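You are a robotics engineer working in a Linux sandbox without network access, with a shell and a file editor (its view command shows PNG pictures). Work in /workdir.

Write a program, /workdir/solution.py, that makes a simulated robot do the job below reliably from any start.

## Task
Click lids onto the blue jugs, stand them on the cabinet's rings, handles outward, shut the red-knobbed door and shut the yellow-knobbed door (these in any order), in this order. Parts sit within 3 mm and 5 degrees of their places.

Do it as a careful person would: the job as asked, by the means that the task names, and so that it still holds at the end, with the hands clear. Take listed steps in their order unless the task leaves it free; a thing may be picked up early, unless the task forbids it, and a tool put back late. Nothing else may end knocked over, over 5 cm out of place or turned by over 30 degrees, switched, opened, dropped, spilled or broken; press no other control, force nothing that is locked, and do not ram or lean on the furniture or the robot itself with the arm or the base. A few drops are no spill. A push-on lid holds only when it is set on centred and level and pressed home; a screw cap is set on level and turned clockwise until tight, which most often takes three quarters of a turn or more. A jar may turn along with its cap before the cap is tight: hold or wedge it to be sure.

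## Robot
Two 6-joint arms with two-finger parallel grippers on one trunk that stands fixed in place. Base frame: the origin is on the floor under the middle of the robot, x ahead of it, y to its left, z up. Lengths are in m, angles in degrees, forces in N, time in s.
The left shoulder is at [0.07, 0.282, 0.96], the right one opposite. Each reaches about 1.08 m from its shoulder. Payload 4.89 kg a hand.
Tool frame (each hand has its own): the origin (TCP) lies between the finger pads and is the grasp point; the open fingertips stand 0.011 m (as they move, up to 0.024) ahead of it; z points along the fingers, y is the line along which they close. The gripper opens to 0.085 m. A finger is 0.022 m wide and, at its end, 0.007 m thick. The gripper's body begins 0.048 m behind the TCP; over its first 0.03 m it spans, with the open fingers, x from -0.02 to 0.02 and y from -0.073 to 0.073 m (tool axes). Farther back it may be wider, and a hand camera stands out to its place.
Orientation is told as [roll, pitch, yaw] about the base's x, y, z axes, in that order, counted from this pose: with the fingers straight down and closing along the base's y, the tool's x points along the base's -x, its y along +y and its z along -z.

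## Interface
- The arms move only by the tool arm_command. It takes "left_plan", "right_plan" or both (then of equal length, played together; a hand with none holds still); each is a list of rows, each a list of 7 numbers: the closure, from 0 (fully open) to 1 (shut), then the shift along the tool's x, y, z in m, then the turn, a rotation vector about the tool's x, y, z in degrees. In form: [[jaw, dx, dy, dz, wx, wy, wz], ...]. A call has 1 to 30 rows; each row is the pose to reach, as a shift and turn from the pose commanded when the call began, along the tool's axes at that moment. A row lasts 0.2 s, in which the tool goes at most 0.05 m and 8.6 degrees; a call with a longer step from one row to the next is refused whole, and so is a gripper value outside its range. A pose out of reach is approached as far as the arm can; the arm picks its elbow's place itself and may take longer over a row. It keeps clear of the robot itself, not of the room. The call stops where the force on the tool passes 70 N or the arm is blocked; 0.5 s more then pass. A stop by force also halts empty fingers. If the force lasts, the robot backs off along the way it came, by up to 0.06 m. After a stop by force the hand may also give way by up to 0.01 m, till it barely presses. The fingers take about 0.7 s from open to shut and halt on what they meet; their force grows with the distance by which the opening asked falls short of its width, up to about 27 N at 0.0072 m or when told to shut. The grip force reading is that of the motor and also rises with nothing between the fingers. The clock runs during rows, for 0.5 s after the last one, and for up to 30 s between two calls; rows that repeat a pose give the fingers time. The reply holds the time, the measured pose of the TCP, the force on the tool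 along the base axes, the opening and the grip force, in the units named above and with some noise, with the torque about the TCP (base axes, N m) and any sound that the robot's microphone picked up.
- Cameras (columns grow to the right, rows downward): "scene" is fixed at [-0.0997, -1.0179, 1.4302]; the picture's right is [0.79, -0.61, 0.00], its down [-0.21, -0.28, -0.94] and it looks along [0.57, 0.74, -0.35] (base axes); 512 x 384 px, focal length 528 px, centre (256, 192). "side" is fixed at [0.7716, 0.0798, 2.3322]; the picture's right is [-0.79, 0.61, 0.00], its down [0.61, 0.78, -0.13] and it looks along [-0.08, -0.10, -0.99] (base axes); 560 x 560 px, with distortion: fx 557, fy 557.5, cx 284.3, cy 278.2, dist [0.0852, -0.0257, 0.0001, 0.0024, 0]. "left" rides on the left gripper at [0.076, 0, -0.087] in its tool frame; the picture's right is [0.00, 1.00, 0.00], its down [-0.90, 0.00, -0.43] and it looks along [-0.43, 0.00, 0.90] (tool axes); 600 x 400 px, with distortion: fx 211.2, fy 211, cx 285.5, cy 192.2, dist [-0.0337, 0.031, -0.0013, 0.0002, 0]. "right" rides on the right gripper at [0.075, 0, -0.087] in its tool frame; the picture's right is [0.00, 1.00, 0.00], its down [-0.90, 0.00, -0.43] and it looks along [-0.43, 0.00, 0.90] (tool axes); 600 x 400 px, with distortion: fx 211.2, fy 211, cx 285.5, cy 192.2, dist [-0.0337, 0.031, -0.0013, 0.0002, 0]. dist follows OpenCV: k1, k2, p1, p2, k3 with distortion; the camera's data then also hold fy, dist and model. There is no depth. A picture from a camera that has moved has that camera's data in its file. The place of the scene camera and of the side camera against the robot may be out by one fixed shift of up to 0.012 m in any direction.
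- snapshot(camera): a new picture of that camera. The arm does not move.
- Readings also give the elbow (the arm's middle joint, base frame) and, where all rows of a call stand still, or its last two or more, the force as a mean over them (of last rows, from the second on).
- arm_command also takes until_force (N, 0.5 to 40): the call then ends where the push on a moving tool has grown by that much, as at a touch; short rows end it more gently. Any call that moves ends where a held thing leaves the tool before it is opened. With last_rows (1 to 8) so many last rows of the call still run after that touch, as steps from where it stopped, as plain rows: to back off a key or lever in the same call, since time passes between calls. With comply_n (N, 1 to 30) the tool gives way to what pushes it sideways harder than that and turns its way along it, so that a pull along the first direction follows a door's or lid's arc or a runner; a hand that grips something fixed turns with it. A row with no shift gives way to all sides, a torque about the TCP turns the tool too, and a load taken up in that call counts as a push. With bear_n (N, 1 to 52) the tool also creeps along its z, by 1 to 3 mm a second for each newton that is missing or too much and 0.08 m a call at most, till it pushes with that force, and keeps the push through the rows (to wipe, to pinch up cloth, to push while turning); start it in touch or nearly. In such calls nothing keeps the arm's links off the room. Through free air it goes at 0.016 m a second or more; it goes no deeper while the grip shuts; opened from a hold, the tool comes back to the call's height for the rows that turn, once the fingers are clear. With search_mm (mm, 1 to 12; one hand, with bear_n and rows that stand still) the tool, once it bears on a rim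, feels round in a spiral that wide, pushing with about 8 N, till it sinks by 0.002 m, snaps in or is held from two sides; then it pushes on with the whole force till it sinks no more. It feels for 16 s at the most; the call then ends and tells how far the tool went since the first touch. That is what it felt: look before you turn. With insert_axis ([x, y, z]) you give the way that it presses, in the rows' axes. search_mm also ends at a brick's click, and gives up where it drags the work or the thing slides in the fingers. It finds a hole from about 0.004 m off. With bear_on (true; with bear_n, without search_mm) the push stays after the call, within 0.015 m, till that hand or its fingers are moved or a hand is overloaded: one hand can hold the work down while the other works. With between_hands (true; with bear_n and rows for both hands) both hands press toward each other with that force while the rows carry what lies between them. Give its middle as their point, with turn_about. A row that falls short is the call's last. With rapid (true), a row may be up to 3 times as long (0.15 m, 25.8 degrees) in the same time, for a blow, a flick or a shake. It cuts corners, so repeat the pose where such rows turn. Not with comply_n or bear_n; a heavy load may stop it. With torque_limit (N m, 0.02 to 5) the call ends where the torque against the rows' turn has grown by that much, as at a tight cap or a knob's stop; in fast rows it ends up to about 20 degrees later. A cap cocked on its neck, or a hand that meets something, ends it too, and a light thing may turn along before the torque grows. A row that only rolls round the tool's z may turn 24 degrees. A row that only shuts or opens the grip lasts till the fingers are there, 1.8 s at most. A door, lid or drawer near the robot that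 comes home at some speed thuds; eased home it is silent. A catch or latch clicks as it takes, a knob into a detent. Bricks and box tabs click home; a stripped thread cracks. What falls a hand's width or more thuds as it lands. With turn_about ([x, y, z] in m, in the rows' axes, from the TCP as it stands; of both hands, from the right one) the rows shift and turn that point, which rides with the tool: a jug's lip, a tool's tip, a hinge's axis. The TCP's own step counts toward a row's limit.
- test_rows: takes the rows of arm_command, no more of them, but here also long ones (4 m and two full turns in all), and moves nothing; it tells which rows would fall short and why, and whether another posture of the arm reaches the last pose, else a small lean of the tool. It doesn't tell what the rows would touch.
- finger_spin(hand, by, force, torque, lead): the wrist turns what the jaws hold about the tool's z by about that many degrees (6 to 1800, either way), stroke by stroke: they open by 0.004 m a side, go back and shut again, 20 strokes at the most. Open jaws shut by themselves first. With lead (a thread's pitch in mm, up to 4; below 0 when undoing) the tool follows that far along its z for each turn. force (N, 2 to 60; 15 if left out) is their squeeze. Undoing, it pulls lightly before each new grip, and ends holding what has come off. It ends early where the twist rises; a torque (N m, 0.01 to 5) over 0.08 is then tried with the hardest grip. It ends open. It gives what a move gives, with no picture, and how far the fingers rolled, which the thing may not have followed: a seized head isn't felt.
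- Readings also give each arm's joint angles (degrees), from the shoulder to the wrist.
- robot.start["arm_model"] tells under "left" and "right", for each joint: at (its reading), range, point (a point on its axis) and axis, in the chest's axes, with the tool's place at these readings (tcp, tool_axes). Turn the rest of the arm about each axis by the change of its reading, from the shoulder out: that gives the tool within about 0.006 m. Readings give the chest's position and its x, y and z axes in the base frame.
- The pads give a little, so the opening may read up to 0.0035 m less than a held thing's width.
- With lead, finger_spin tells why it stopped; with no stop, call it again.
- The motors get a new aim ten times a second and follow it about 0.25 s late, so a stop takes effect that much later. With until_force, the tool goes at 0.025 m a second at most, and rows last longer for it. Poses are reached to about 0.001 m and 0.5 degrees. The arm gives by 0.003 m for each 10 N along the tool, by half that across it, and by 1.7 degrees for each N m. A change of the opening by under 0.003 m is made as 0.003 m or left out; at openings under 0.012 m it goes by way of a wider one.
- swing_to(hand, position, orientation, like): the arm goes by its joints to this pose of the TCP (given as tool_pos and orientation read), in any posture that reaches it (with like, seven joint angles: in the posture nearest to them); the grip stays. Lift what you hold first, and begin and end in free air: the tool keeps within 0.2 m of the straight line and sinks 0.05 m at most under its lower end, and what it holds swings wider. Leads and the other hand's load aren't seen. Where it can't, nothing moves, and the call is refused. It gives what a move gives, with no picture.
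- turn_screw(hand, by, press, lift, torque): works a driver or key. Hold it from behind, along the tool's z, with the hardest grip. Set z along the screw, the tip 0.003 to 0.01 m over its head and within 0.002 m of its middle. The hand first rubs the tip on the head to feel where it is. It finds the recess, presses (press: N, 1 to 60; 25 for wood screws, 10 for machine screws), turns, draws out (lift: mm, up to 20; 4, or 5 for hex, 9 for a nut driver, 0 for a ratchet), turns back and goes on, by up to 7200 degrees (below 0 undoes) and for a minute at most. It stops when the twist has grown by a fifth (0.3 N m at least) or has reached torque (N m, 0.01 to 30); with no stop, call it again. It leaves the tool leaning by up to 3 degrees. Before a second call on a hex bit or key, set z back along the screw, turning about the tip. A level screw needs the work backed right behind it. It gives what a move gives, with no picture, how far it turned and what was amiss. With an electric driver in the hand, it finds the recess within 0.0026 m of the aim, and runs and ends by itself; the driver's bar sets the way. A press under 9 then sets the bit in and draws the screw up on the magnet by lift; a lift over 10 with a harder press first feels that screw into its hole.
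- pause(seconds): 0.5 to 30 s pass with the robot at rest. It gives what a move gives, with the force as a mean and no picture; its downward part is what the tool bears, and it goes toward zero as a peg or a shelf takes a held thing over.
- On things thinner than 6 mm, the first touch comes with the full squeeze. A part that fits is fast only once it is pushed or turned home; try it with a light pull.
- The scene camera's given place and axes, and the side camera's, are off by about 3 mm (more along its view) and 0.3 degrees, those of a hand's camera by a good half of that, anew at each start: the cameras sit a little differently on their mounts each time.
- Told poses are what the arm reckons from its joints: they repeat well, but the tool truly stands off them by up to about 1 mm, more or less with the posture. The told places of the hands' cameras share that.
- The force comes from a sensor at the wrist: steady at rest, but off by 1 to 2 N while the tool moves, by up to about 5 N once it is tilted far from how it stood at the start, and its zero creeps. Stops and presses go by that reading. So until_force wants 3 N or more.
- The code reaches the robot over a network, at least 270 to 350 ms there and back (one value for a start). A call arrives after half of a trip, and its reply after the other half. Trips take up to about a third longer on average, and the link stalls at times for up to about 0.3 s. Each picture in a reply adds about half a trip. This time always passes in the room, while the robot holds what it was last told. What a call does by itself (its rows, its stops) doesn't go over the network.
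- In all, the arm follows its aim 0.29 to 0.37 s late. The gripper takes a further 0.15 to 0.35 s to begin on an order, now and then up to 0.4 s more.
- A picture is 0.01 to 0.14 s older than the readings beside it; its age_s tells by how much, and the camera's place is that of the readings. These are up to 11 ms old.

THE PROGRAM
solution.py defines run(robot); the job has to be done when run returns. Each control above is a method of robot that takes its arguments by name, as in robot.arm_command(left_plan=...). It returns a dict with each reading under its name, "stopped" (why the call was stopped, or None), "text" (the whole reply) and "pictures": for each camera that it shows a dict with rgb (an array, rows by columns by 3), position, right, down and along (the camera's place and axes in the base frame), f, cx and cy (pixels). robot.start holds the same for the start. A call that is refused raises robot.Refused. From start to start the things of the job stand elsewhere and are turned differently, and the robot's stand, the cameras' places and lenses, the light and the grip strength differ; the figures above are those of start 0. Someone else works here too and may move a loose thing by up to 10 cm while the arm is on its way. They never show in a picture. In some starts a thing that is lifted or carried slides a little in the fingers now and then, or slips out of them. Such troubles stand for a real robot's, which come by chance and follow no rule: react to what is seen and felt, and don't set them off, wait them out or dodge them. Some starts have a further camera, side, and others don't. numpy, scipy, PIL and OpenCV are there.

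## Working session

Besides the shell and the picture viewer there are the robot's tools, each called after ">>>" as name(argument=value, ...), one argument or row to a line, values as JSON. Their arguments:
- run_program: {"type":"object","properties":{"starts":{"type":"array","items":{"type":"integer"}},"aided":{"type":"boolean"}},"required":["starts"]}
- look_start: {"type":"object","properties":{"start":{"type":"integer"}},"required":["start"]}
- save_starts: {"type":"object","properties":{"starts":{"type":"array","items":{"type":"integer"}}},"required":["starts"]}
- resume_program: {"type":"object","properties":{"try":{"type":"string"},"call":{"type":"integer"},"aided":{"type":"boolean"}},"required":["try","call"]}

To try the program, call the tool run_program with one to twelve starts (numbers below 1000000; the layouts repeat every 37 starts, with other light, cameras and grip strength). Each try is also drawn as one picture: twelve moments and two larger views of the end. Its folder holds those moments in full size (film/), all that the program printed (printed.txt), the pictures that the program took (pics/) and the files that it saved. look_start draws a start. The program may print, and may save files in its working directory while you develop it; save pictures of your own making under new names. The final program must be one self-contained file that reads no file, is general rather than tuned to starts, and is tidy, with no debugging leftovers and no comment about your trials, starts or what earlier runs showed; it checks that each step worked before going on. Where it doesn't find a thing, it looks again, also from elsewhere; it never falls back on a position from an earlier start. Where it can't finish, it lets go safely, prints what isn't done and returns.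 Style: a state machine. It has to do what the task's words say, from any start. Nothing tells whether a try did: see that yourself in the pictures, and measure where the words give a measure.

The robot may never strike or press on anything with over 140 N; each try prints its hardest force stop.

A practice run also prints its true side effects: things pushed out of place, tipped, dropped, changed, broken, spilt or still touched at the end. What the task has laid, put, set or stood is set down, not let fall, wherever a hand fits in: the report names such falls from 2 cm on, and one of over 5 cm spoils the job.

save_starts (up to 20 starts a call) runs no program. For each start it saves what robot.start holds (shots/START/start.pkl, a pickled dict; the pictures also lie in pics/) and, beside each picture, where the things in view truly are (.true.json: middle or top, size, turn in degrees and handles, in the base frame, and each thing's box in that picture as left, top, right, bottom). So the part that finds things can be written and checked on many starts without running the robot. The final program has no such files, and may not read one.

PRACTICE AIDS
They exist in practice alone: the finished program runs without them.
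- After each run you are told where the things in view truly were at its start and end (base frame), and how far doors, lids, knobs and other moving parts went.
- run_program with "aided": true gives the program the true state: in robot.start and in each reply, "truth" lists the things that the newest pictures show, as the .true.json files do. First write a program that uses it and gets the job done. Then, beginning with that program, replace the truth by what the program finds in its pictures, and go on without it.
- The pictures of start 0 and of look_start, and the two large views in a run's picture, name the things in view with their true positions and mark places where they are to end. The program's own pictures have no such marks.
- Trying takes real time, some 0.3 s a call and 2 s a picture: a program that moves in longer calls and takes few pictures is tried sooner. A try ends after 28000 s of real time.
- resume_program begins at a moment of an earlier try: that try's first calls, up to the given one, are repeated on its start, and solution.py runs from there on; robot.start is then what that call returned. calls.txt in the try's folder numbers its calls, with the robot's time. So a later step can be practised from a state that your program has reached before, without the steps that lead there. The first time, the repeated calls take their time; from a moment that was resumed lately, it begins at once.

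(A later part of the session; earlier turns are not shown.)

```bash
cd /workdir/dev; cat p3_plans.py
```

```text
# ---------------------------------------------------------------------------- grasps and transfers


@dataclass(eq=False)
class Grasp:
    kind: str
    tool: np.ndarray  # the tool's pose in the thing's frame
    opening: float  # of the fingers on their way in and out
    width: float  # of what they close on
    cost: float


def tab_grasps(seat=np.eye(4)):
    grasps = []
    for heading, lean in itertools.product((0, 180), (0, 15, -15, 28, -28, 40)):
        sine, cosine = np.sin(np.radians(lean)), np.cos(np.radians(lean))
        height = 0.030 + 0.011 * abs(sine) + tip_reach(TAB_WIDTH) * cosine
        tool = seat @ turn(Z, heading) @ hand_pose((-0.017 * sine, 0.0, height), 0.0, lean)
        grasps.append(Grasp('tab', tool, 0.04, TAB_WIDTH, (lean / 40) ** 2 + 0.2 * (lean < 0)))
    return grasps


def edge_grasps(azimuth):
    """Pinches of a tumbled lid by a hand that comes from an azimuth: over its top and bottom, or on its wall."""
    grasps = []
    for roll in (0, 180):
        tips = hand_pose((LID_RADIUS - 0.016, 0.0, LID_FLANGE / 2), 180.0, 90.0, 90.0 + roll)
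        grasps.append(Grasp('edge', turn(Z, azimuth) @ tips @ shift(z=-tip_reach(LID_FLANGE)), 0.055, LID_FLANGE, 1.0))
        for side, (lean, x, z) in itertools.product((1, -1), ((125, -0.012, 0.007), (155, -0.004, 0.011))):
            tips = hand_pose((x, side * (LID_PLUG_RADIUS - 0.002), z), 180.0, lean, roll)
            grasps.append(Grasp('wall', turn(Z, azimuth) @ tips @ shift(z=-tip_reach(0.0)), 0.03, 0.005, 2.0))
    return grasps


def handle_grasps():
    """Pinches of the handle's two edges at its bend, where the jug can't swing between the pads."""
    return [Grasp('shelve' if lean > 50 else 'handle',
                  hand_pose((0.074, 0.0, 0.133), 180.0, lean, roll) @ shift(z=-0.001 - 0.003 * (lean < 50)),
                  0.042, HANDLE_WIDTH, abs(lean - 65) / 30 if lean > 50 else 0.4)
            for lean, roll in [(65, 0), (55, 0), (73, 0), (40, 0), (25, 0), (10, 0), (25, 180), (10, 180)]]


def clear_of_jug(grasps):
    """Those of the grasps in which the hand has room beside the jug that it takes."""
    solids, kept = Jug(np.eye(4)).solids(), []
    for grasp in grasps:
        spheres = np.r_[HAND_SPHERES, finger_spheres(FULL_OPENING)] if grasp.kind == 'body' else HAND_SPHERES
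        if clearance_of(apply(grasp.tool[None], spheres[:, :3]), spheres[:, 3], solids)[0] > -0.002:
            kept.append(grasp)
    return kept


@functools.cache
def rim_grasps():
    grasps = []
    for azimuth, way, lean in itertools.product((60, 90, 120, 150, 210, 240, 270, 300), (90, -90),
                                                (0, 15, -15, 30, -30, 45, -45)):
        depth = 0.010 / np.cos(np.radians(lean)) + 0.0055 * abs(np.tan(np.radians(lean)))
        tool = (turn(Z, azimuth) @ hand_pose((0.0435, 0.0, JUG_HEIGHT - 0.009), way, lean)
                @ shift(z=depth - tip_reach(0.0)))
        grasps.append(Grasp('rim', tool, 0.03, 0.007, 0.8 + (lean / 45) ** 2 / 2 + 0.4 * (120 < azimuth < 240)))
    return grasps


@functools.cache
def flat_grasps():
    """Pinches of the handle's inner and outer face, from beside the jug."""
    grasps = []
    for side, roll, lean in itertools.product((1, -1), (0, 180), (148, 135, 120, 105, 90, 75, 60, 45, 35)):
        sine, cosine = np.sin(np.radians(lean)), abs(np.cos(np.radians(lean)))
        tool = hand_pose((0.0815, -side * 0.006, 0.092), side * -90.0, lean, roll)
        tool = tool @ shift(z=-tip_reach(HANDLE_THICKNESS) - 0.0077 * cosine / sine)
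        grasps.append(Grasp('flat', tool, 0.032, HANDLE_THICKNESS, 0.9 + abs(lean - 60) / 150))
    return grasps


@functools.cache
def body_grasps():
    """Grips across the body of a lying jug near its foot, where that is narrow enough."""
    ways = ((68, 0.035, 0.007), (90, 0.035, 0.002), (112, 0.03, 0.005), (135, 0.022, 0.002), (158, 0.018, 0.002))
    return clear_of_jug(
        Grasp('body', turn(Z, azimuth) @ hand_pose((0.0, 0.0, height), 180.0, lean, roll) @ shift(z=-short),
              FULL_OPENING, 2 * jug_radius(height), 1.6 + lean / 200)
        for azimuth in np.arange(67.5, 300.0, 22.5) for lean, height, short in ways for roll in (0, 180))


def grasps_of(thing):
    if isinstance(thing, Lid):
        return tab_grasps() if tilt_of(thing.pose) < 55.0 else []
    grasps = flat_grasps() + (handle_grasps() if thing.upright else body_grasps())
    return grasps + (tab_grasps(thing.seat()) if thing.lidded else rim_grasps())


@dataclass(eq=False)
class Transfer:
    """One pick and place."""
    hand: object
    thing: object
    grasp: Grasp
    target: np.ndarray
    cost: float
    onto: Jug = None  # the jug that a lid goes onto
    door: tuple = None  # a door that has to make way first, and the angle for it


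class Planner:
    """Chooses the hand, the grasp and the place for each move of a thing."""

    LEAST_ROOM = 0.003
    WAY_IN = 0.06
    LIFT = 0.03
    SEAT_LIFT = 0.045
    SHELF_LIFT = 0.02
    SHELF_WAY = 0.165
    MOST_TRANSFERS = 5  # of one jug, after which its detours are given up
    TIPPING_COSTS = {25: 1.0, 38: 1.3, 52: 2.0, 150: 7.0}  # of leaving a lid at a tilt
    VIEW_RAY = 12.0  # from the fingers' direction to the middle of the camera's free view

    def __init__(self, scene, hands, trunk):
        self.scene, self.hands, self.trunk = scene, hands, trunk

    def space(self, hand, opening, load=None, without=(), parked=True):
        """The free space of a hand; the other one counts as parked or as where it is."""
        other = next(h for h in self.hands if h is not hand)
        solids = self.scene.solids(without) + other.kinematics.solids(other.park if parked else other.pose)
        return Space(hand.kinematics, solids, self.trunk, opening, load)

    def way_out(self, pose):
        """The poses that a thing passes on its straight ways up from where it rests."""
        if pose[2, 3] > self.scene.cabinet[2, 3] + 0.1:
            return [shift(z=self.SEAT_LIFT) @ pose]
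        if not self.scene.inside(pose[:3, 3]):
            return [shift(z=self.LIFT) @ pose]
        raised = shift(z=self.SHELF_LIFT) @ pose
        return [raised, shift(*-self.SHELF_WAY * self.scene.cabinet[:3, 1]) @ raised]

    def prices(self, hand, thing, grasps, poses, without=()):
        """For each pose and grasp, the cost of taking or leaving the thing there; inf if it can't be done."""
        poses = np.reshape(poses, (-1, 4, 4))
        clear = np.reshape([self.way_out(pose)[-1] for pose in poses], (-1, 4, 4))
        tools = np.reshape([grasp.tool for grasp in grasps], (-1, 4, 4))
        held = poses[:, None] @ tools
        room = np.full(held.shape[:2], 0.06)
        for opening in {grasp.opening for grasp in grasps}:
            space = self.space(hand, opening, without=(thing, *without))
            for passed in (held, clear[:, None] @ tools, held @ shift(z=-self.WAY_IN),
                           held @ shift(z=-self.WAY_IN / 2)):
                left = (room > self.LEAST_ROOM) & [grasp.opening == opening for grasp in grasps]
                room[left] = np.minimum(room[left], space.clearance(passed[left], isinstance(thing, Jug)))
        angles = hand.kinematics.solve(held.reshape(-1, 4, 4))[0].reshape(*room.shape, 6)
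        strain = np.maximum(35.0 - angles[..., 2], 0.0) / 30 + np.maximum(abs(angles[..., 5]) - 150, 0.0) / 20
        own = [grasp.cost / 2 + 0.4 * thing.failures[hand, grasp.kind] for grasp in grasps]
        middles = apply(poses, [apply(inverse(thing.pose), thing.middle)])
        levers = abs(np.sum(np.cross(middles - held[..., :3, 3], Z) * held[..., :3, 1], axis=-1))
        sway = np.maximum(levers - 0.025, 0.0) * [30.0 * (grasp.kind in ('tab', 'flat')) for grasp in grasps]
        return np.where(room > self.LEAST_ROOM, own + strain + sway + np.maximum(0.025 - room, 0.0) * 50, np.inf)

    def spots(self, thing, upright=True):
        """Free poses on the board and on the table to leave a thing in, and what each costs."""
        scene = self.scene
        if upright:
            places = ([(x, -0.085, 0.0) for x in RING_SPOTS[:, 0]]
                      + [(s * x, y, 0.3) for s in (1, -1) for x in (0.3, 0.37, 0.49, 0.56)
                         for y in (-0.125, -0.06, 0.01, 0.08)])
            turns = [(heading,) for heading in range(-180, 180, 30)]
            feet = circle(JUG_FOOT_RADIUS + 0.012, 0.0, 8)
        else:
            places = [(s * x, y, 0.3) for s in (1, -1) for x in (0.32, 0.52, 0.55, 0.62)
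                      for y in (-0.1, -0.06, 0.0, 0.08)]
            turns = list(itertools.product(range(-180, 180, 15), ('left', 'right')))
            feet = [(r, 0.0, h) for r in (0.0, 0.095) for h in (-0.01, JUG_HEIGHT + 0.01)]
        poses, costs = [], []
        for (x, y, cost), turned in itertools.product(places, turns):
            top = scene.top_under(apply(scene.cabinet, (x, y, 0.0)))
            pose = scene.cabinet @ (standing if upright else lying)(x, y, top - scene.cabinet[2, 3], *turned)
            corners = apply(pose, feet)
            if np.all(scene.top_under(corners) == top) and scene.local(corners)[:, 1].min() > TABLE_EDGE + 0.02:
                poses.append(pose)
                costs.append(cost)
        poses, spheres = np.array(poses), thing.spheres()
        solids = [solid for solid in scene.solids((thing,)) + self.trunk if not solid.support]
        room = clearance_of(apply(poses, spheres[:, :3]), spheres[:, 3], solids)
        costs = np.array(costs) + (0.06 - room) * 10
        good = room > Space.MARGIN
        for pose in [thing.pose, *thing.left]:
            distance, angle = gap(poses, pose)
            good &= (distance > 0.03) | (angle > 20.0)
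        return poses[good], costs[good]

    def transfers(self, thing, poses, rest, choice=None):
        """The transfers that take a thing to one of the poses, given what each pose costs afterward."""
        poses, rest = poses[np.isfinite(rest)], rest[np.isfinite(rest)]
        distance, angle = gap(poses, thing.pose)
        moves = []
        for hand in self.hands if len(poses) else ():
            grasps = choice or grasps_of(thing)
            taking = self.prices(hand, thing, grasps, thing.pose)[0]
            grasps = [grasp for grasp, price in zip(grasps, taking) if price < np.inf]
            total = self.prices(hand, thing, grasps, poses) + taking[taking < np.inf]
            total += (rest + 1.0 + 2.0 * distance + angle / 600)[:, None]
            moves += [Transfer(hand, thing, grasps[k], poses[i], total[i, k])
                      for i, k in zip(*np.nonzero(total < np.inf))]
        return moves

    def onward_costs(self, jug, poses, goals, rest, grasps):
        """For each pose, what it costs to take the jug from there to the best of the goals."""
        goals, rest = goals[np.isfinite(rest)], rest[np.isfinite(rest)]
        costs = np.full(len(poses), np.inf)
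        ways = 1.0 + 2.0 * gap(poses[:, None], goals[None])[0] + rest
        for hand in self.hands if len(goals) else ():
            taking = self.prices(hand, jug, grasps, poses)
            for k in np.flatnonzero(np.isfinite(taking).any(axis=0)):
                leaving = self.prices(hand, jug, grasps[k:k + 1], goals)[:, 0]
                costs = np.minimum(costs, taking[:, k] + (ways + leaving).min(axis=1))
        return costs

    def overhang(self, move):
        """How much nearer to the table's edge than it has to the load comes on its way; None if there is no way."""
        hand, thing, grasp = move.hand, move.thing, move.grasp
        loaded = self.space(hand, grasp.width, moved(inverse(grasp.tool), thing.spheres()), (thing,))
        start, end = (self.way_out(pose)[-1] @ grasp.tool for pose in (thing.pose, move.target))
        way = loaded.route(start, end, self.scene.edge_toll)
        if way is None or self.space(hand, grasp.opening).route(
                hand.park, thing.pose @ grasp.tool @ shift(z=-self.WAY_IN)) is None:
            return None
        middle = apply(inverse(thing.pose @ grasp.tool), thing.middle)
        depths = [self.scene.local(apply(pose, middle))[1] for pose in [start, *way]]
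        return min(depths[0], depths[-1], TABLE_EDGE + 0.06) - min(depths)

    def best(self, moves, sequel=None):
        """The cheapest move that can be routed, over the table if possible, and after which a sequel finds a move."""
        misses, second_best = Counter(), None
        for move in sorted(moves, key=lambda move: move.cost):
            grasp, target = (move.hand, move.thing, move.grasp), move.target.tobytes()
            if misses[grasp] >= 2 or misses[target] or sum(misses.values()) >= 20:
                continue
            overhang = self.overhang(move)
            if overhang is None or (overhang > 0.01 and second_best):
                misses[grasp] += 1 if overhang is None else 2
                continue
            before, move.thing.pose = move.thing.pose, move.target
            leads_on = sequel is None or sequel() is not None
            move.thing.pose = before
            if not leads_on:
                misses[target] += 2
            elif overhang > 0.01:
                misses[grasp], second_best = 2, move
            else:
                return move
        return second_best

    def lid_transfers(self, jug, place):
        """The transfers of a loose lid onto a jug whose foot is at that place."""
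        seats = np.array([standing(*place + LID_SEAT * Z, heading) for heading in range(-180, 180, 20)])
        moves, grasps = [], tab_grasps()
        for hand in self.hands:
            seating = self.prices(hand, Lid(np.eye(4)), grasps, seats, (jug,))
            for lid in (lid for lid in self.scene.lids if lid.upright and np.isfinite(seating).any()):
                distance, angle = gap(seats, lid.pose)
                total = (seating + self.prices(hand, lid, grasps, lid.pose)[0]
                         + (2.0 * distance + angle / 600 + jug.failures[hand, 'seat'])[:, None])
                moves += [Transfer(hand, lid, grasps[k], seats[i], total[i, k], jug)
                          for i, k in zip(*np.nonzero(total < np.inf))]
        return moves

    def lid_move(self, jugs):
        """A lid's transfer onto one of the jugs, chosen so that the other lids suit the other jugs."""
        lids, worst = self.scene.lids, 5.0
        moves = [move for jug in jugs if self.scene.steady(jug) for move in self.lid_transfers(jug, jug.pose[:3, 3])]
        pairs = {(jug, lid): min([m.cost for m in moves if m.onto is jug and m.thing is lid] + [worst])
                 for jug in jugs for lid in lids}
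        for move in moves:
            others = [jug for jug in jugs if jug is not move.onto]
            move.cost = 1.1 * move.cost + min(
                sum(pairs[pair] for pair in zip(others, order))
                for order in itertools.permutations(lid for lid in lids if lid is not move.thing))
        return self.best(moves)

    def standing_moves(self, jug):
        """Tries for the first transfer toward standing a jug where one of the lids can go on it."""
        poses, costs = self.spots(jug)
        places, place_of = np.unique(poses[:, :3, 3].round(4), axis=0, return_inverse=True)
        seating = [min([move.cost for move in self.lid_transfers(jug, place)] + [np.inf]) for place in places]
        rest = costs + np.array(seating)[place_of.ravel()] / 2
        yield self.best(self.transfers(jug, poses, rest), lambda: self.best(self.lid_transfers(jug, jug.pose[:3, 3])))
        yield from self.detours(jug, poses, costs, rest)

    def shelving_moves(self, jug):
        """Tries for the first transfer toward standing a jug on one of the free rings."""
        rings = self.scene.free_rings(jug)
        goals = np.reshape([self.scene.ring(index) for index in rings], (-1, 4, 4))
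        goal_costs = np.array([0.5 * (index == 1) for index in rings])

        def direct():
            return self.best([move for move in self.transfers(jug, goals, goal_costs) if move.grasp.kind == 'shelve'])

        move = direct()
        if move is not None:
            yield move
        poses, costs = self.spots(jug)
        shelving = [grasp for grasp in handle_grasps() if grasp.kind == 'shelve']
        rest = costs + self.onward_costs(jug, poses, goals, goal_costs, shelving)
        yield self.best(self.transfers(jug, poses, rest), direct)
        yield from self.detours(jug, poses, costs, rest)

    def detours(self, jug, poses, costs, rest):
        """Tries for a transfer after which a jug can go on to the poses: standing elsewhere, or lying otherwise."""
        if not np.isfinite(rest).any() or len(jug.left) > self.MOST_TRANSFERS:
            return
        tops = tab_grasps(jug.seat()) if jug.lidded else rim_grasps()[::5]
        onward = self.onward_costs(jug, poses, poses, rest, handle_grasps() + tops)
        yield self.best(self.transfers(jug, poses, costs + onward))
        if not jug.upright:
            beds, bed_costs = self.spots(jug, upright=False)
            onward = self.onward_costs(jug, beds, poses, costs, [g for g in grasps_of(jug) if g.tool[2, 2] < 0.1])
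            yield self.best(self.transfers(jug, beds, bed_costs + onward))

    def tipping_transfers(self, lid):
        """The transfers that leave a lid leaning so little that it settles level, or else upside down with room."""
        spots, costs = self.spots(lid)
        poses = np.concatenate([spots @ tipped(tilt) for tilt in self.TIPPING_COSTS])
        costs = np.concatenate([costs + cost for cost in self.TIPPING_COSTS.values()])
        return [move for azimuth in range(0, 360, 30)
                for move in self.transfers(lid, poses @ turn(Z, -azimuth), costs, edge_grasps(azimuth))]

    def moves_aside(self, thing):
        """The transfers of a thing to the free places; to lie or lean there if it can't be stood up."""
        moves = self.transfers(thing, *self.spots(thing))
        if isinstance(thing, Lid) and not thing.upright:
            return moves + self.tipping_transfers(thing)
        return moves if moves or thing.upright else self.transfers(thing, *self.spots(thing, upright=False))

    def freeing_moves(self, thing, neighbours):
        """Tries for a transfer that frees a hemmed-in thing: of a neighbour, or of itself once a door is swung."""
        scene = self.scene
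        for other in neighbours:
            if np.linalg.norm(other.middle - thing.middle) < 0.25:
                yield self.best(self.moves_aside(other), lambda: self.best(self.moves_aside(thing)))
        colour = next(colour for colour, side in DOOR_SIDE.items() if side * scene.local(thing.middle)[0] >= 0.0)
        for goal in (85.0, 65.0, 45.0, DOOR_STOP - 2.0):
            before, angle = scene.doors[colour], scene.free_swing(colour, goal)
            scene.doors[colour] = angle
            move = self.best(self.moves_aside(thing))
            scene.doors[colour] = before
            if move is not None and self.door_sweeps(colour, angle):
                yield replace(move, door=(colour, angle))

    def clearing_move(self):
        """A transfer that frees a hemmed-in thing, else one that takes a loose thing to a roomier place."""
        things = self.scene.lids + [jug for jug in self.scene.jugs if not jug.placed]
        moves = list(filter(None, (self.best(self.moves_aside(thing)) for thing in things)))
        free = [move.thing for move in moves]
        freeing = (move for thing in things if thing not in free for move in self.freeing_moves(thing, free))
        return next(filter(None, freeing), None) or min(
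            moves, key=lambda move: move.cost + len(move.thing.left), default=None)

    def next_move(self):
        """The next transfer of the job, lids first and detours last; None if there is none that can be done."""
        scene = self.scene
        loose = sorted((jug for jug in scene.jugs if not jug.placed),
                       key=lambda jug: (not jug.upright, not scene.inside(jug.middle), abs(scene.local(jug.middle)[0])))
        bare = [jug for jug in loose if not jug.lidded]
        if bare and scene.lids:
            tumbled = [lid for lid in scene.lids if not lid.upright]
            tries = [(self.best(self.moves_aside(lid)) for lid in tumbled), map(self.lid_move, [bare]),
                     *map(self.standing_moves, bare)]
        else:
            tries = [self.shelving_moves(jug) for jug in loose if jug.clicked]
        return next(filter(None, (next(moves, None) for _ in range(3) for moves in tries)), None)

    def refuges(self, hand, grasp):
        """The free poses that a hand can leave its load in, the nearest first."""
        thing = hand.load
        choices = [self.spots(thing)]
        if self.scene.rests(replace(thing, pose=thing.left[-1])):
            choices.append((thing.left[-1][None], [0.0]))
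        if isinstance(thing, Jug):
            poses, costs = self.spots(thing, upright=False)
            choices.append((poses, costs + 3.0))
        poses, costs = (np.concatenate(column) for column in zip(*choices))
        distance, angle = gap(poses, thing.pose)
        costs = costs + self.prices(hand, thing, [grasp], poses)[:, 0] + 4.0 * distance + angle / 200
        for index in np.argsort(costs)[:12]:
            if costs[index] < np.inf and self.route(hand, hand.holding(self.way_out(poses[index])[-1])):
                yield poses[index]

    def present_space(self, hand):
        """The free space of a hand as it is now, with its load."""
        if hand.load is None:
            return self.space(hand, hand.width, parked=False)
        return self.space(hand, hand.width, moved(hand.held, hand.load.spheres()), (hand.load,), parked=False)

    def route(self, hand, goal):
        """Way points from where a hand is to the goal, over the table with a load; None if there are none."""
        space = self.present_space(hand)
        if hand.load is not None:
            return space.route(hand.aim, goal, self.scene.edge_toll) or space.route(hand.aim, goal)
        way = space.route(hand.aim, goal)
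        if way is None:
            legs = space.route(hand.park, goal), space.route(hand.aim, hand.park)
            way = legs[1] + legs[0] if all(legs) else None
        return way

    def way_back(self, hand):
        """The end of the short straight move that best frees a hand; None where it is free."""
        space, pose = self.present_space(hand), hand.aim
        if space.clearance(pose[None])[0] > 0.015:
            return None
        ways = [-pose[:3, 2], Z, unit(Z - pose[:3, 2]), -self.scene.cabinet[:3, 1],
                unit(hand.kinematics.base - pose[:3, 3])]
        ends = [shift(*0.05 * way) @ pose for way in ways]
        rooms = [space.line_room(pose, end)[1] for end in ends]
        return ends[np.argmax([3.0 * room.min() + room.mean() for room in rooms])]

    def viewpoints(self, hand, points, distance, tilt, heading=None, near=None, without=()):
        """Tool poses from which the camera sees the points from about that distance, tilt (from
        straight down) and heading, the best first."""
        ray = turn(Y, -self.VIEW_RAY)[:3, 2]
        choices = np.array(list(itertools.product(range(-180, 180, 15), range(0, 71, 14), (1.0, 1.3))))
        poses = np.array([hand_pose(points.mean(axis=0), way, slant - self.VIEW_RAY)
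                          @ shift(*-hand.eye - farther * distance * ray) for way, slant, farther in choices])
        ways, slants, farther = choices.T
        away, angle = gap(poses, hand.park if near is None else near)
        costs = abs(slants - tilt) / 50 + 2.0 * farther + 0.5 * away
        costs += angle / 400 if heading is None else abs(wrap(ways - heading)) / 80
        free = np.flatnonzero(self.space(hand, hand.opening).clearance(poses) > Space.MARGIN)
        screens = self.scene.screens(without)
        costs[free] += [5.0 * hidden(apply(pose, hand.eye), points, screens).mean() for pose in poses[free]]
        return poses[free[np.argsort(costs[free])]]

    def past_load(self, view, points):
        """Tool poses near the present one from which the camera sees the points past its load, the best first."""
        hand = view.hand
        steps = np.concatenate([circle(radius, height, 12) for radius, height in ((0.06, 0.02), (0.085, 0.03))])
        poses = np.array([shift(*step) @ hand.aim for step in steps])
        poses = poses[self.present_space(hand).clearance(poses) > 0.015]
        merits = []
        for pose in poses:
            seen = apply(view.tool @ inverse(pose), points)
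            ray = unit(seen.mean(axis=0) - view.camera[:3, 3])
            merits.append(view.sees(seen, hand.load.solids()).mean() - ray[2])
        return poses[np.argsort(np.negative(merits))]

    def door_sweeps(self, colour, goal):
        """Hands with the poses in which their shut fingers push a door round to an angle, the best first."""
        scene = self.scene
        side = np.sign(scene.doors[colour] - goal + 1e-6)
        push = 0.15, DOOR_THICKNESS / 2 + side * (DOOR_THICKNESS / 2 + 0.014), CABINET_HEIGHT - 0.018
        angles = np.linspace(scene.doors[colour] + 12.0 * side, goal, 25)
        spots = [apply(scene.door_frame(colour, angle), push) for angle in angles]
        body = np.r_[HAND_SPHERES, finger_spheres(0.0)[7:15]]
        sweeps = []
        for hand in self.hands:
            space = self.space(hand, 0.0, without=(colour,))
            for heading, lean in itertools.product(range(-180, 180, 15), (0, 15, 30)):
                poses = np.array([hand_pose(spot, heading, lean) @ shift(z=-0.017) for spot in spots])
                joints = hand.kinematics.solve(poses)[0]
                room = space.clearance(np.r_[poses, shift(z=self.WAY_IN) @ poses[[0, -1]]]).min()
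                if room > 0.005 and abs(np.diff(joints, axis=0)).max() < 15.0:
                    room = min(room, *(clearance_of(apply(pose[None], body[:, :3]), body[:, 3],
                                                    scene.door_solids(colour, angle))[0]
                                       for pose, angle in zip(poses[::4], angles[::4])))
                    sweeps.append((lean / 30 + max(0.02 - room, 0.0) * 100 + max(35.0 - joints[:, 2].min(), 0.0) / 20
                                   + abs(joints[:, 5]).max() / 300, hand, poses))
        return [sweep[1:] for sweep in sorted(sweeps, key=lambda sweep: sweep[0])]
```

```bash
cd /workdir/dev; cat p1_geometry.py p2_world.py | head -420
```

```text
"""Clicks lids onto the blue jugs, stands them on the cabinet's rings with the handles outward
and shuts both doors.

A state machine (Job) drives the work. Things are found by fitting their known shapes to the
pictures of the hand cameras; every move is planned against a model of the scene.
Poses are 4 x 4 matrices in the base frame; lengths are in m, angles in degrees.
"""
import contextlib
import functools
import itertools
from collections import Counter
from dataclasses import dataclass, field, replace

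import cv2
import numpy as np
from scipy import ndimage, special
from scipy.spatial.distance import cdist
from scipy.spatial.transform import Rotation

# ---------------------------------------------------------------------------- shapes of the things

# Jug frame: origin in the middle of the foot, z up the axis, x toward the handle.
JUG_HEIGHT = 0.147
JUG_FOOT_RADIUS = 0.0355
JUG_RIM_RADIUS = 0.0454
# The ways it lies: its middle's height, its axis' rise and its handle's turn from straight down.
LYING_WAYS = {'left': (0.0405, 3.8, 66.0), 'right': (0.0405, 3.8, -66.0),
              'on handle': (0.083, 10.0, 0.0), 'propped': (0.077, 45.0, 0.0)}
HANDLE_WIDTH = 0.023
HANDLE_THICKNESS = 0.009
# Along the handle: the distance from the axis, the height, the thickness and the width.
HANDLE = np.array([[0.0460, 0.1386, 0.0092, 0.0239], [0.0720, 0.1353, 0.0100, 0.0226],
                   [0.0788, 0.1280, 0.0094, 0.0224], [0.0810, 0.1200, 0.0090, 0.0222],
                   [0.0815, 0.1000, 0.0086, 0.0205], [0.0813, 0.0818, 0.0082, 0.0189],
                   [0.0784, 0.0603, 0.0068, 0.0162], [0.0764, 0.0463, 0.0061, 0.0134]])

# Lid frame: origin in the middle of the plug's end, z up, x along the tab.
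LID_RADIUS = 0.0446
LID_PLUG_RADIUS = 0.0425
LID_FLANGE = 0.025
LID_HEIGHT = 0.046
LID_SEAT = 0.128
TAB_LENGTH = 0.032
TAB_WIDTH = 0.012

# Cabinet frame: origin on the board midway between the hinges, x to the right, y into the cabinet.
CABINET_HALF_WIDTH = 0.1835
CABINET_DEPTH = 0.157
CABINET_HEIGHT = 0.255
CABINET_WALL = 0.0115
CABINET_FLOOR = 0.0095
RING_RADIUS = 0.041
RING_LINE = 0.004
RING_SPOTS = np.array([[-0.1125, 0.095], [0.0, 0.095], [0.1125, 0.095]])
JUG_COUNT = len(RING_SPOTS)
DOOR_WIDTH = 0.183
DOOR_THICKNESS = 0.013
DOOR_OPEN, DOOR_STOP = 112.0, 120.0
DOOR_SIDE = {'red': -1, 'yellow': 1}
KNOB = (0.1676, 0.0276, 0.150)
KNOB_RADIUS = 0.012
BOARD_X, BOARD_Y, BOARD_THICKNESS = 0.43, (-0.186, 0.174), 0.012
TABLE_EDGE = -0.21

X, Y, Z = np.eye(3)

# ---------------------------------------------------------------------------------------- poses


def shift(x=0.0, y=0.0, z=0.0):
    pose = np.eye(4)
    pose[:3, 3] = x, y, z
    return pose


def turn(axis, degrees):
    pose = np.eye(4)
    pose[:3, :3] = cv2.Rodrigues(np.multiply(axis, np.radians(degrees)))[0]
    return pose


def nudge(values):
    """The pose given by a shift (m) and a rotation vector (rad)."""
    pose = shift(*values[:3])
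    pose[:3, :3] = cv2.Rodrigues(np.array(values[3:], float))[0]
    return pose


inverse = np.linalg.inv
FINGERS_DOWN = np.diag([-1.0, 1.0, -1.0, 1.0])


def hand_pose(point, heading=0.0, lean=0.0, roll=0.0):
    """The tool at a point, its fingers leaning from straight down toward a heading."""
    return shift(*point) @ turn(Z, heading) @ turn(Y, -lean) @ FINGERS_DOWN @ turn(Z, roll)


def apply(pose, points):
    return np.asarray(points, float) @ np.swapaxes(pose[..., :3, :3], -1, -2) + (
        pose[..., None, :3, 3] if pose.ndim > 2 else pose[:3, 3])


def unit(vectors):
    return vectors / np.maximum(np.linalg.norm(vectors, axis=-1, keepdims=True), 1e-12)


def wrap(degrees):
    return (degrees + 180.0) % 360.0 - 180.0


def heading_of(vector):
    return np.degrees(np.arctan2(vector[1], vector[0]))


def tilt_of(pose):
    return np.degrees(np.arccos(np.clip(pose[2, 2], -1.0, 1.0)))


def gap(a, b):
    """The distance and the angle between two poses."""
    cosine = (np.sum(a[..., :3, :3] * b[..., :3, :3], axis=(-1, -2)) - 1.0) / 2.0
    return (np.linalg.norm(a[..., :3, 3] - b[..., :3, 3], axis=-1),
            np.degrees(np.arccos(np.clip(cosine, -1.0, 1.0))))


def along(a, b, parts):
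    """The poses at these parts of the straight way from a to b."""
    parts = np.asarray(parts)[:, None]
    swing = Rotation.from_matrix(a[:3, :3].T @ b[:3, :3]).as_rotvec()
    poses = np.tile(np.eye(4), (len(parts), 1, 1))
    poses[:, :3, :3] = a[:3, :3] @ Rotation.from_rotvec(parts * swing).as_matrix()
    poses[:, :3, 3] = a[:3, 3] + parts * (b[:3, 3] - a[:3, 3])
    return poses


def between(a, b, step, step_angle):
    """Evenly spaced poses on the straight way from a to b, without a and with b."""
    distance, angle = gap(a, b)
    count = int(max(1, np.ceil(distance / step), np.ceil(angle / step_angle)))
    return along(a, b, np.arange(1, count + 1) / count)


def circle(radius, height, count=48):
    angle = np.arange(count) * 2.0 * np.pi / count
    return np.stack([radius * np.cos(angle), radius * np.sin(angle), np.full(count, height)], 1)


def beads(a, b, radius, count):
    """A row of spheres (x, y, z, radius) from a to b."""
    return np.c_[np.linspace(a, b, count), np.full(count, radius)]


def moved(pose, spheres):
    return np.c_[apply(pose, spheres[:, :3]), spheres[:, 3]]


def jug_radius(height):
    return np.interp(height, [0.0, 0.12, JUG_HEIGHT], [JUG_FOOT_RADIUS, 0.043, JUG_RIM_RADIUS])


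def standing(x, y, z, heading):
    return shift(x, y, z) @ turn(Z, heading)


def tipped(tilt):
    """A lid on a top at the origin, with its edge toward x raised until it leans by that much."""
    pose = turn(Y, -tilt)
    corners = (-LID_PLUG_RADIUS, 0.0, 0.0), (-LID_RADIUS, 0.0, LID_FLANGE), (-TAB_WIDTH, 0.0, LID_HEIGHT)
    return shift(z=-apply(pose, corners)[:, 2].min()) @ pose


def lying(x, y, z, heading, way):
    """A jug on its side on a top at height z, its middle over x, y and its mouth toward the heading."""
    height, rise, roll = LYING_WAYS[way]
    return standing(x, y, z + height, heading) @ turn(Y, 90.0 - rise) @ standing(0.0, 0.0, -JUG_HEIGHT / 2, roll)
# ------------------------------------------------------------------------------ the scene's model


@dataclass(eq=False)
class Solid:
    """A box with half sizes, grown by a radius in its own x and y."""
    pose: np.ndarray
    half: tuple
    radius: float = 0.0
    support: bool = False

    def distance(self, points):
        pose = self.pose.astype(np.float32)
        out = np.abs((points - pose[:3, 3]) @ pose[:3, :3]) - np.float32(self.half)
        x, y, z = out[..., 0], out[..., 1], out[..., 2]
        flat = (np.hypot(np.maximum(x, 0), np.maximum(y, 0))
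                + np.minimum(np.maximum(x, y), 0) - np.float32(self.radius))
        return np.hypot(np.maximum(flat, 0), np.maximum(z, 0)) + np.minimum(np.maximum(flat, z), 0)


def box(frame, x, y, z, support=False):
    low, high = np.sort(np.array([x, y, z], float), axis=1).T
    return Solid(frame @ shift(*(low + high) / 2), tuple((high - low) / 2), 0.0, support)


def drum(frame, radius, low, high):
    return Solid(frame @ shift(z=(low + high) / 2), (0.0, 0.0, (high - low) / 2), radius)


def rod(a, b, radius):
    frame = shift(*a)
    frame[:3, :3] = Rotation.align_vectors([b - a], [Z])[0].as_matrix()
    return drum(frame, radius, -radius, np.linalg.norm(b - a) + radius)


@dataclass(eq=False)
class Lid:
    pose: np.ndarray
    upright: bool = True  # whether it stands level on a top
    failures: Counter = field(default_factory=Counter)  # by hand and kind of grasp
    left: list = field(default_factory=list)  # the poses that it was taken from
    missed: bool = False  # it may well not be at its pose any more
    name = 'lid'

    @property
    def middle(self):
        return apply(self.pose, [0.0, 0.0, LID_FLANGE])

    def turn_tab(self, degrees):
        self.pose = self.pose @ turn(Z, degrees)

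    def solids(self):
        return [drum(self.pose, LID_RADIUS, 0.0, 0.029),
                box(self.pose, (-TAB_LENGTH / 2, TAB_LENGTH / 2), (-TAB_WIDTH / 2, TAB_WIDTH / 2),
                    (0.029, LID_HEIGHT))]

    def spheres(self):
        return np.c_[np.r_[circle(0.032, 0.012, 12), [[0.0, 0.0, 0.012]]], np.full(13, 0.0125)]


@dataclass(eq=False)
class Jug:
    pose: np.ndarray
    tab: float = None  # the turn of its lid's tab from the handle; None without a lid
    clicked: bool = False
    placed: bool = False
    failures: Counter = field(default_factory=Counter)
    left: list = field(default_factory=list)
    missed: bool = False
    name = 'jug'

    @property
    def upright(self):
        return tilt_of(self.pose) < 30.0

    @property
    def lidded(self):
        return self.tab is not None

    @property
    def middle(self):
        return apply(self.pose, [0.0, 0.0, JUG_HEIGHT / 2])

    def turn_tab(self, degrees):
        self.tab = (self.tab or 0.0) + degrees

    def seat(self):
        """The pose of its lid in its own frame."""
        return standing(0.0, 0.0, LID_SEAT, self.tab or 0.0)

    def solids(self):
        half = HANDLE_WIDTH / 2
        parts = [drum(self.pose, jug_radius(0.07), 0.0, 0.07),
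                 drum(self.pose, JUG_RIM_RADIUS + 0.001, 0.07, JUG_HEIGHT),
                 box(self.pose, (0.04, 0.084), (-half, half), (0.13, 0.145)),
                 box(self.pose, (0.072, 0.087), (-half, half), (0.045, 0.13))]
        return parts + (Lid(self.pose @ self.seat()).solids() if self.lidded else [])

    def spheres(self):
        parts = [[[0.0, 0.0, h, jug_radius(h)] for h in (0.037, 0.06, 0.083, 0.104)],
                 np.c_[circle(0.024, 0.012, 8), np.full(8, 0.012)],
                 np.c_[circle(0.032, 0.136, 10), np.full(10, 0.015)],
                 [[r, 0.0, h, 0.011] for r, h in HANDLE[1:, :2]]]
        if self.lidded:
            parts.append([[0.0, 0.0, LID_SEAT + 0.03, 0.02]])
        return np.concatenate(parts)


def collide(one, other):
    """Whether two supposed things of a kind can't both be there."""
    a, b = (moved(thing.pose, thing.spheres()) for thing in (one, other))
    return (np.linalg.norm(one.middle - other.middle) < 0.02
            or (cdist(a[:, :3], b[:, :3]) - a[:, 3:] - b[:, 3]).min() < -0.012)


@dataclass
class Scene:
    cabinet: np.ndarray = None
    doors: dict = field(default_factory=lambda: dict.fromkeys(DOOR_SIDE, DOOR_STOP))
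    jugs: list = field(default_factory=list)
    lids: list = field(default_factory=list)
    lost: list = field(default_factory=list)  # the jugs that the last survey did not find again
    surveyed: bool = True

    def local(self, points):
        return apply(inverse(self.cabinet), points)

    def door_frame(self, colour, angle=None):
        """Origin at the hinge's foot, x along the door, y out of its outer face (mirrored for one door)."""
        side = DOOR_SIDE[colour]
        angle = self.doors[colour] if angle is None else angle
        return (self.cabinet @ shift(side * CABINET_HALF_WIDTH) @ turn(Z, side * angle)
                @ np.diag([-side, -1.0, 1.0, 1.0]))

    def door_solids(self, colour, angle=None):
        frame = self.door_frame(colour, angle)
        along, out, up = KNOB
        return [box(frame, (0.0, DOOR_WIDTH), (0.0, DOOR_THICKNESS), (0.0, CABINET_HEIGHT)),
                box(frame, (along - 0.013, along + 0.013), (0.0, out + 0.008), (up - 0.013, up + 0.013))]

    def free_swing(self, colour, goal=DOOR_OPEN):
        """The angle nearest to the goal that a door can be swung to without pushing a jug or a lid."""
        spheres = np.concatenate([np.zeros((0, 4))] + [moved(thing.pose, thing.spheres())
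                                                       for thing in self.jugs + self.lids])
        angles = np.linspace(self.doors[colour], goal, 30)
        rooms = np.array([clearance_of(spheres[None, :, :3], spheres[:, 3], self.door_solids(colour, angle))[0]
                          for angle in angles])
        pushing = (rooms[1:] < 0.003) & (rooms[1:] < rooms[:-1])
        return angles[pushing.argmax()] if pushing.any() else goal

    def ring(self, index):
        """The pose of a jug that stands on a ring with its handle outward."""
        return self.cabinet @ standing(*RING_SPOTS[index], CABINET_FLOOR, -90.0)

    def nearest_ring(self, jug):
        return min(map(self.ring, range(JUG_COUNT)), key=lambda ring: gap(ring, jug.pose)[0])

    def free_rings(self, jug):
        """The numbers of the rings that no other jug stands on."""
        return [index for index in range(JUG_COUNT)
                if all(gap(self.ring(index), other.pose)[0] > 0.05 for other in self.jugs if other is not jug)]

    def inside(self, points):
        x, y, _ = np.moveaxis(self.local(points), -1, 0)
        return (abs(x) < CABINET_HALF_WIDTH) & (0.0 < y) & (y < CABINET_DEPTH)

    def top_under(self, points, radius=0.0):
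        """The height of what a thing with a foot of that radius stands on at each point."""
        x, y, _ = np.moveaxis(self.local(points), -1, 0)
        on_board = (abs(x) < BOARD_X + radius) & (BOARD_Y[0] - radius < y) & (y < BOARD_Y[1] + radius)
        return self.cabinet[2, 3] + self.inside(points) * CABINET_FLOOR - ~on_board * BOARD_THICKNESS

    def edge_toll(self, points):
        """What it costs to carry a thing through each point: much near and beyond the table's edge."""
        _, y, z = np.moveaxis(self.local(points), -1, 0)
        return 8.0 * special.expit((TABLE_EDGE + 0.25 * z - y) / 0.025)

    def rests(self, thing):
        """Whether a thing's pose has it down on a top."""
        spheres = moved(thing.pose, thing.spheres())
        return (spheres[:, 2] - spheres[:, 3] - self.top_under(spheres[:, :3])).min() < 0.008

    def off_things(self, points):
        """How far each point is from the jugs and lids."""
        distances = [solid.distance(points) for thing in self.jugs + self.lids for solid in thing.solids()]
        return np.min([np.ones(np.shape(points)[:-1])] + distances, axis=0)

    def steady(self, jug):
        """Whether a jug stands well away from the board's edge, so that it can be pressed on."""
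        tops = self.top_under(apply(jug.pose, circle(0.02, 0.0, 8)))
        return jug.upright and tilt_of(jug.pose) < 3.0 and np.ptp(tops) == 0.0

    def walls(self):
        frame, wide, inner = self.cabinet, CABINET_HALF_WIDTH, CABINET_HALF_WIDTH - CABINET_WALL
        depth, height = (0.0, CABINET_DEPTH), (0.0, CABINET_HEIGHT)
        return [box(frame, (-wide, -inner), depth, height), box(frame, (inner, wide), depth, height),
                box(frame, (-wide, wide), (CABINET_DEPTH - 0.008, CABINET_DEPTH), height)]

    def has_room_for(self, thing):
        """Whether a supposed thing stays out of the furniture and the doors, or nearly."""
        spheres = moved(thing.pose, thing.spheres())
        solids = self.walls() + [self.door_solids(colour)[0] for colour in DOOR_SIDE]
        solids += [solid for solid in self.furniture() if solid.support]
        return clearance_of(spheres[None, :, :3], spheres[:, 3], solids)[0] > -0.013

    def screens(self, without=()):
        """What may hide a thing from a camera."""
        rail = box(self.cabinet, (-CABINET_HALF_WIDTH, CABINET_HALF_WIDTH), (0.0, CABINET_WALL),
                   (CABINET_HEIGHT - 0.013, CABINET_HEIGHT))
        doors = [self.door_solids(colour)[0] for colour in DOOR_SIDE if colour not in without]
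        things = [solid for thing in self.jugs + self.lids if thing not in without for solid in thing.solids()[:2]]
        return self.walls() + [rail] + doors + things

    def furniture(self):
        """The cabinet, what it stands on, and the parts of the room that the arms keep out of."""
        frame, wide, table = self.cabinet, CABINET_HALF_WIDTH, -BOARD_THICKNESS
        back = max([0.27] + [self.local(thing.middle)[1] + 0.12 for thing in self.jugs + self.lids])
        return self.walls() + [
            box(frame, (-wide, wide), (0.0, CABINET_DEPTH), (CABINET_HEIGHT - 0.013, CABINET_HEIGHT)),
            box(frame, (-wide, wide), (0.0, CABINET_DEPTH), (-0.1, CABINET_FLOOR), support=True),
            box(frame, (-BOARD_X, BOARD_X), BOARD_Y, (-0.1, 0.0), support=True),
            box(frame, (-BOARD_X, BOARD_X), (BOARD_Y[1] - 0.01, BOARD_Y[1]), (0.0, 0.012), support=True),
            box(frame, (-1.5, 1.5), (TABLE_EDGE, 1.0), (-0.7, table), support=True),
            box(frame, (-0.45, 1.5), (back, 1.0), (table, 0.22)),
            box(frame, (-1.5, -0.45), (back + 0.02, 1.0), (table, 0.03)),
            box(frame, (0.60, 1.5), (-1.5, TABLE_EDGE), (-0.7, 1.5))]

    def solids(self, without=()):
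        if self.cabinet is None:
            return [box(np.eye(4), (0.3, 2.0), (-2.0, 2.0), (0.0, 1.02))]
        solids = self.furniture()
        if not self.surveyed:
            solids.append(box(self.cabinet, (-1.0, 1.0), (TABLE_EDGE, 0.3), (0.0, LID_SEAT + LID_HEIGHT)))
        for colour in DOOR_SIDE:
            if colour not in without:
                solids += self.door_solids(colour)
        for thing in self.jugs + self.lids:
            if thing not in without:
                solids += thing.solids()
        return solids


def clearance_of(points, radii, solids):
    """For each set of spheres, the least distance to the solids (cut off at 0.06 m)."""
    points, radii = points.astype(np.float32), radii.astype(np.float32)
```

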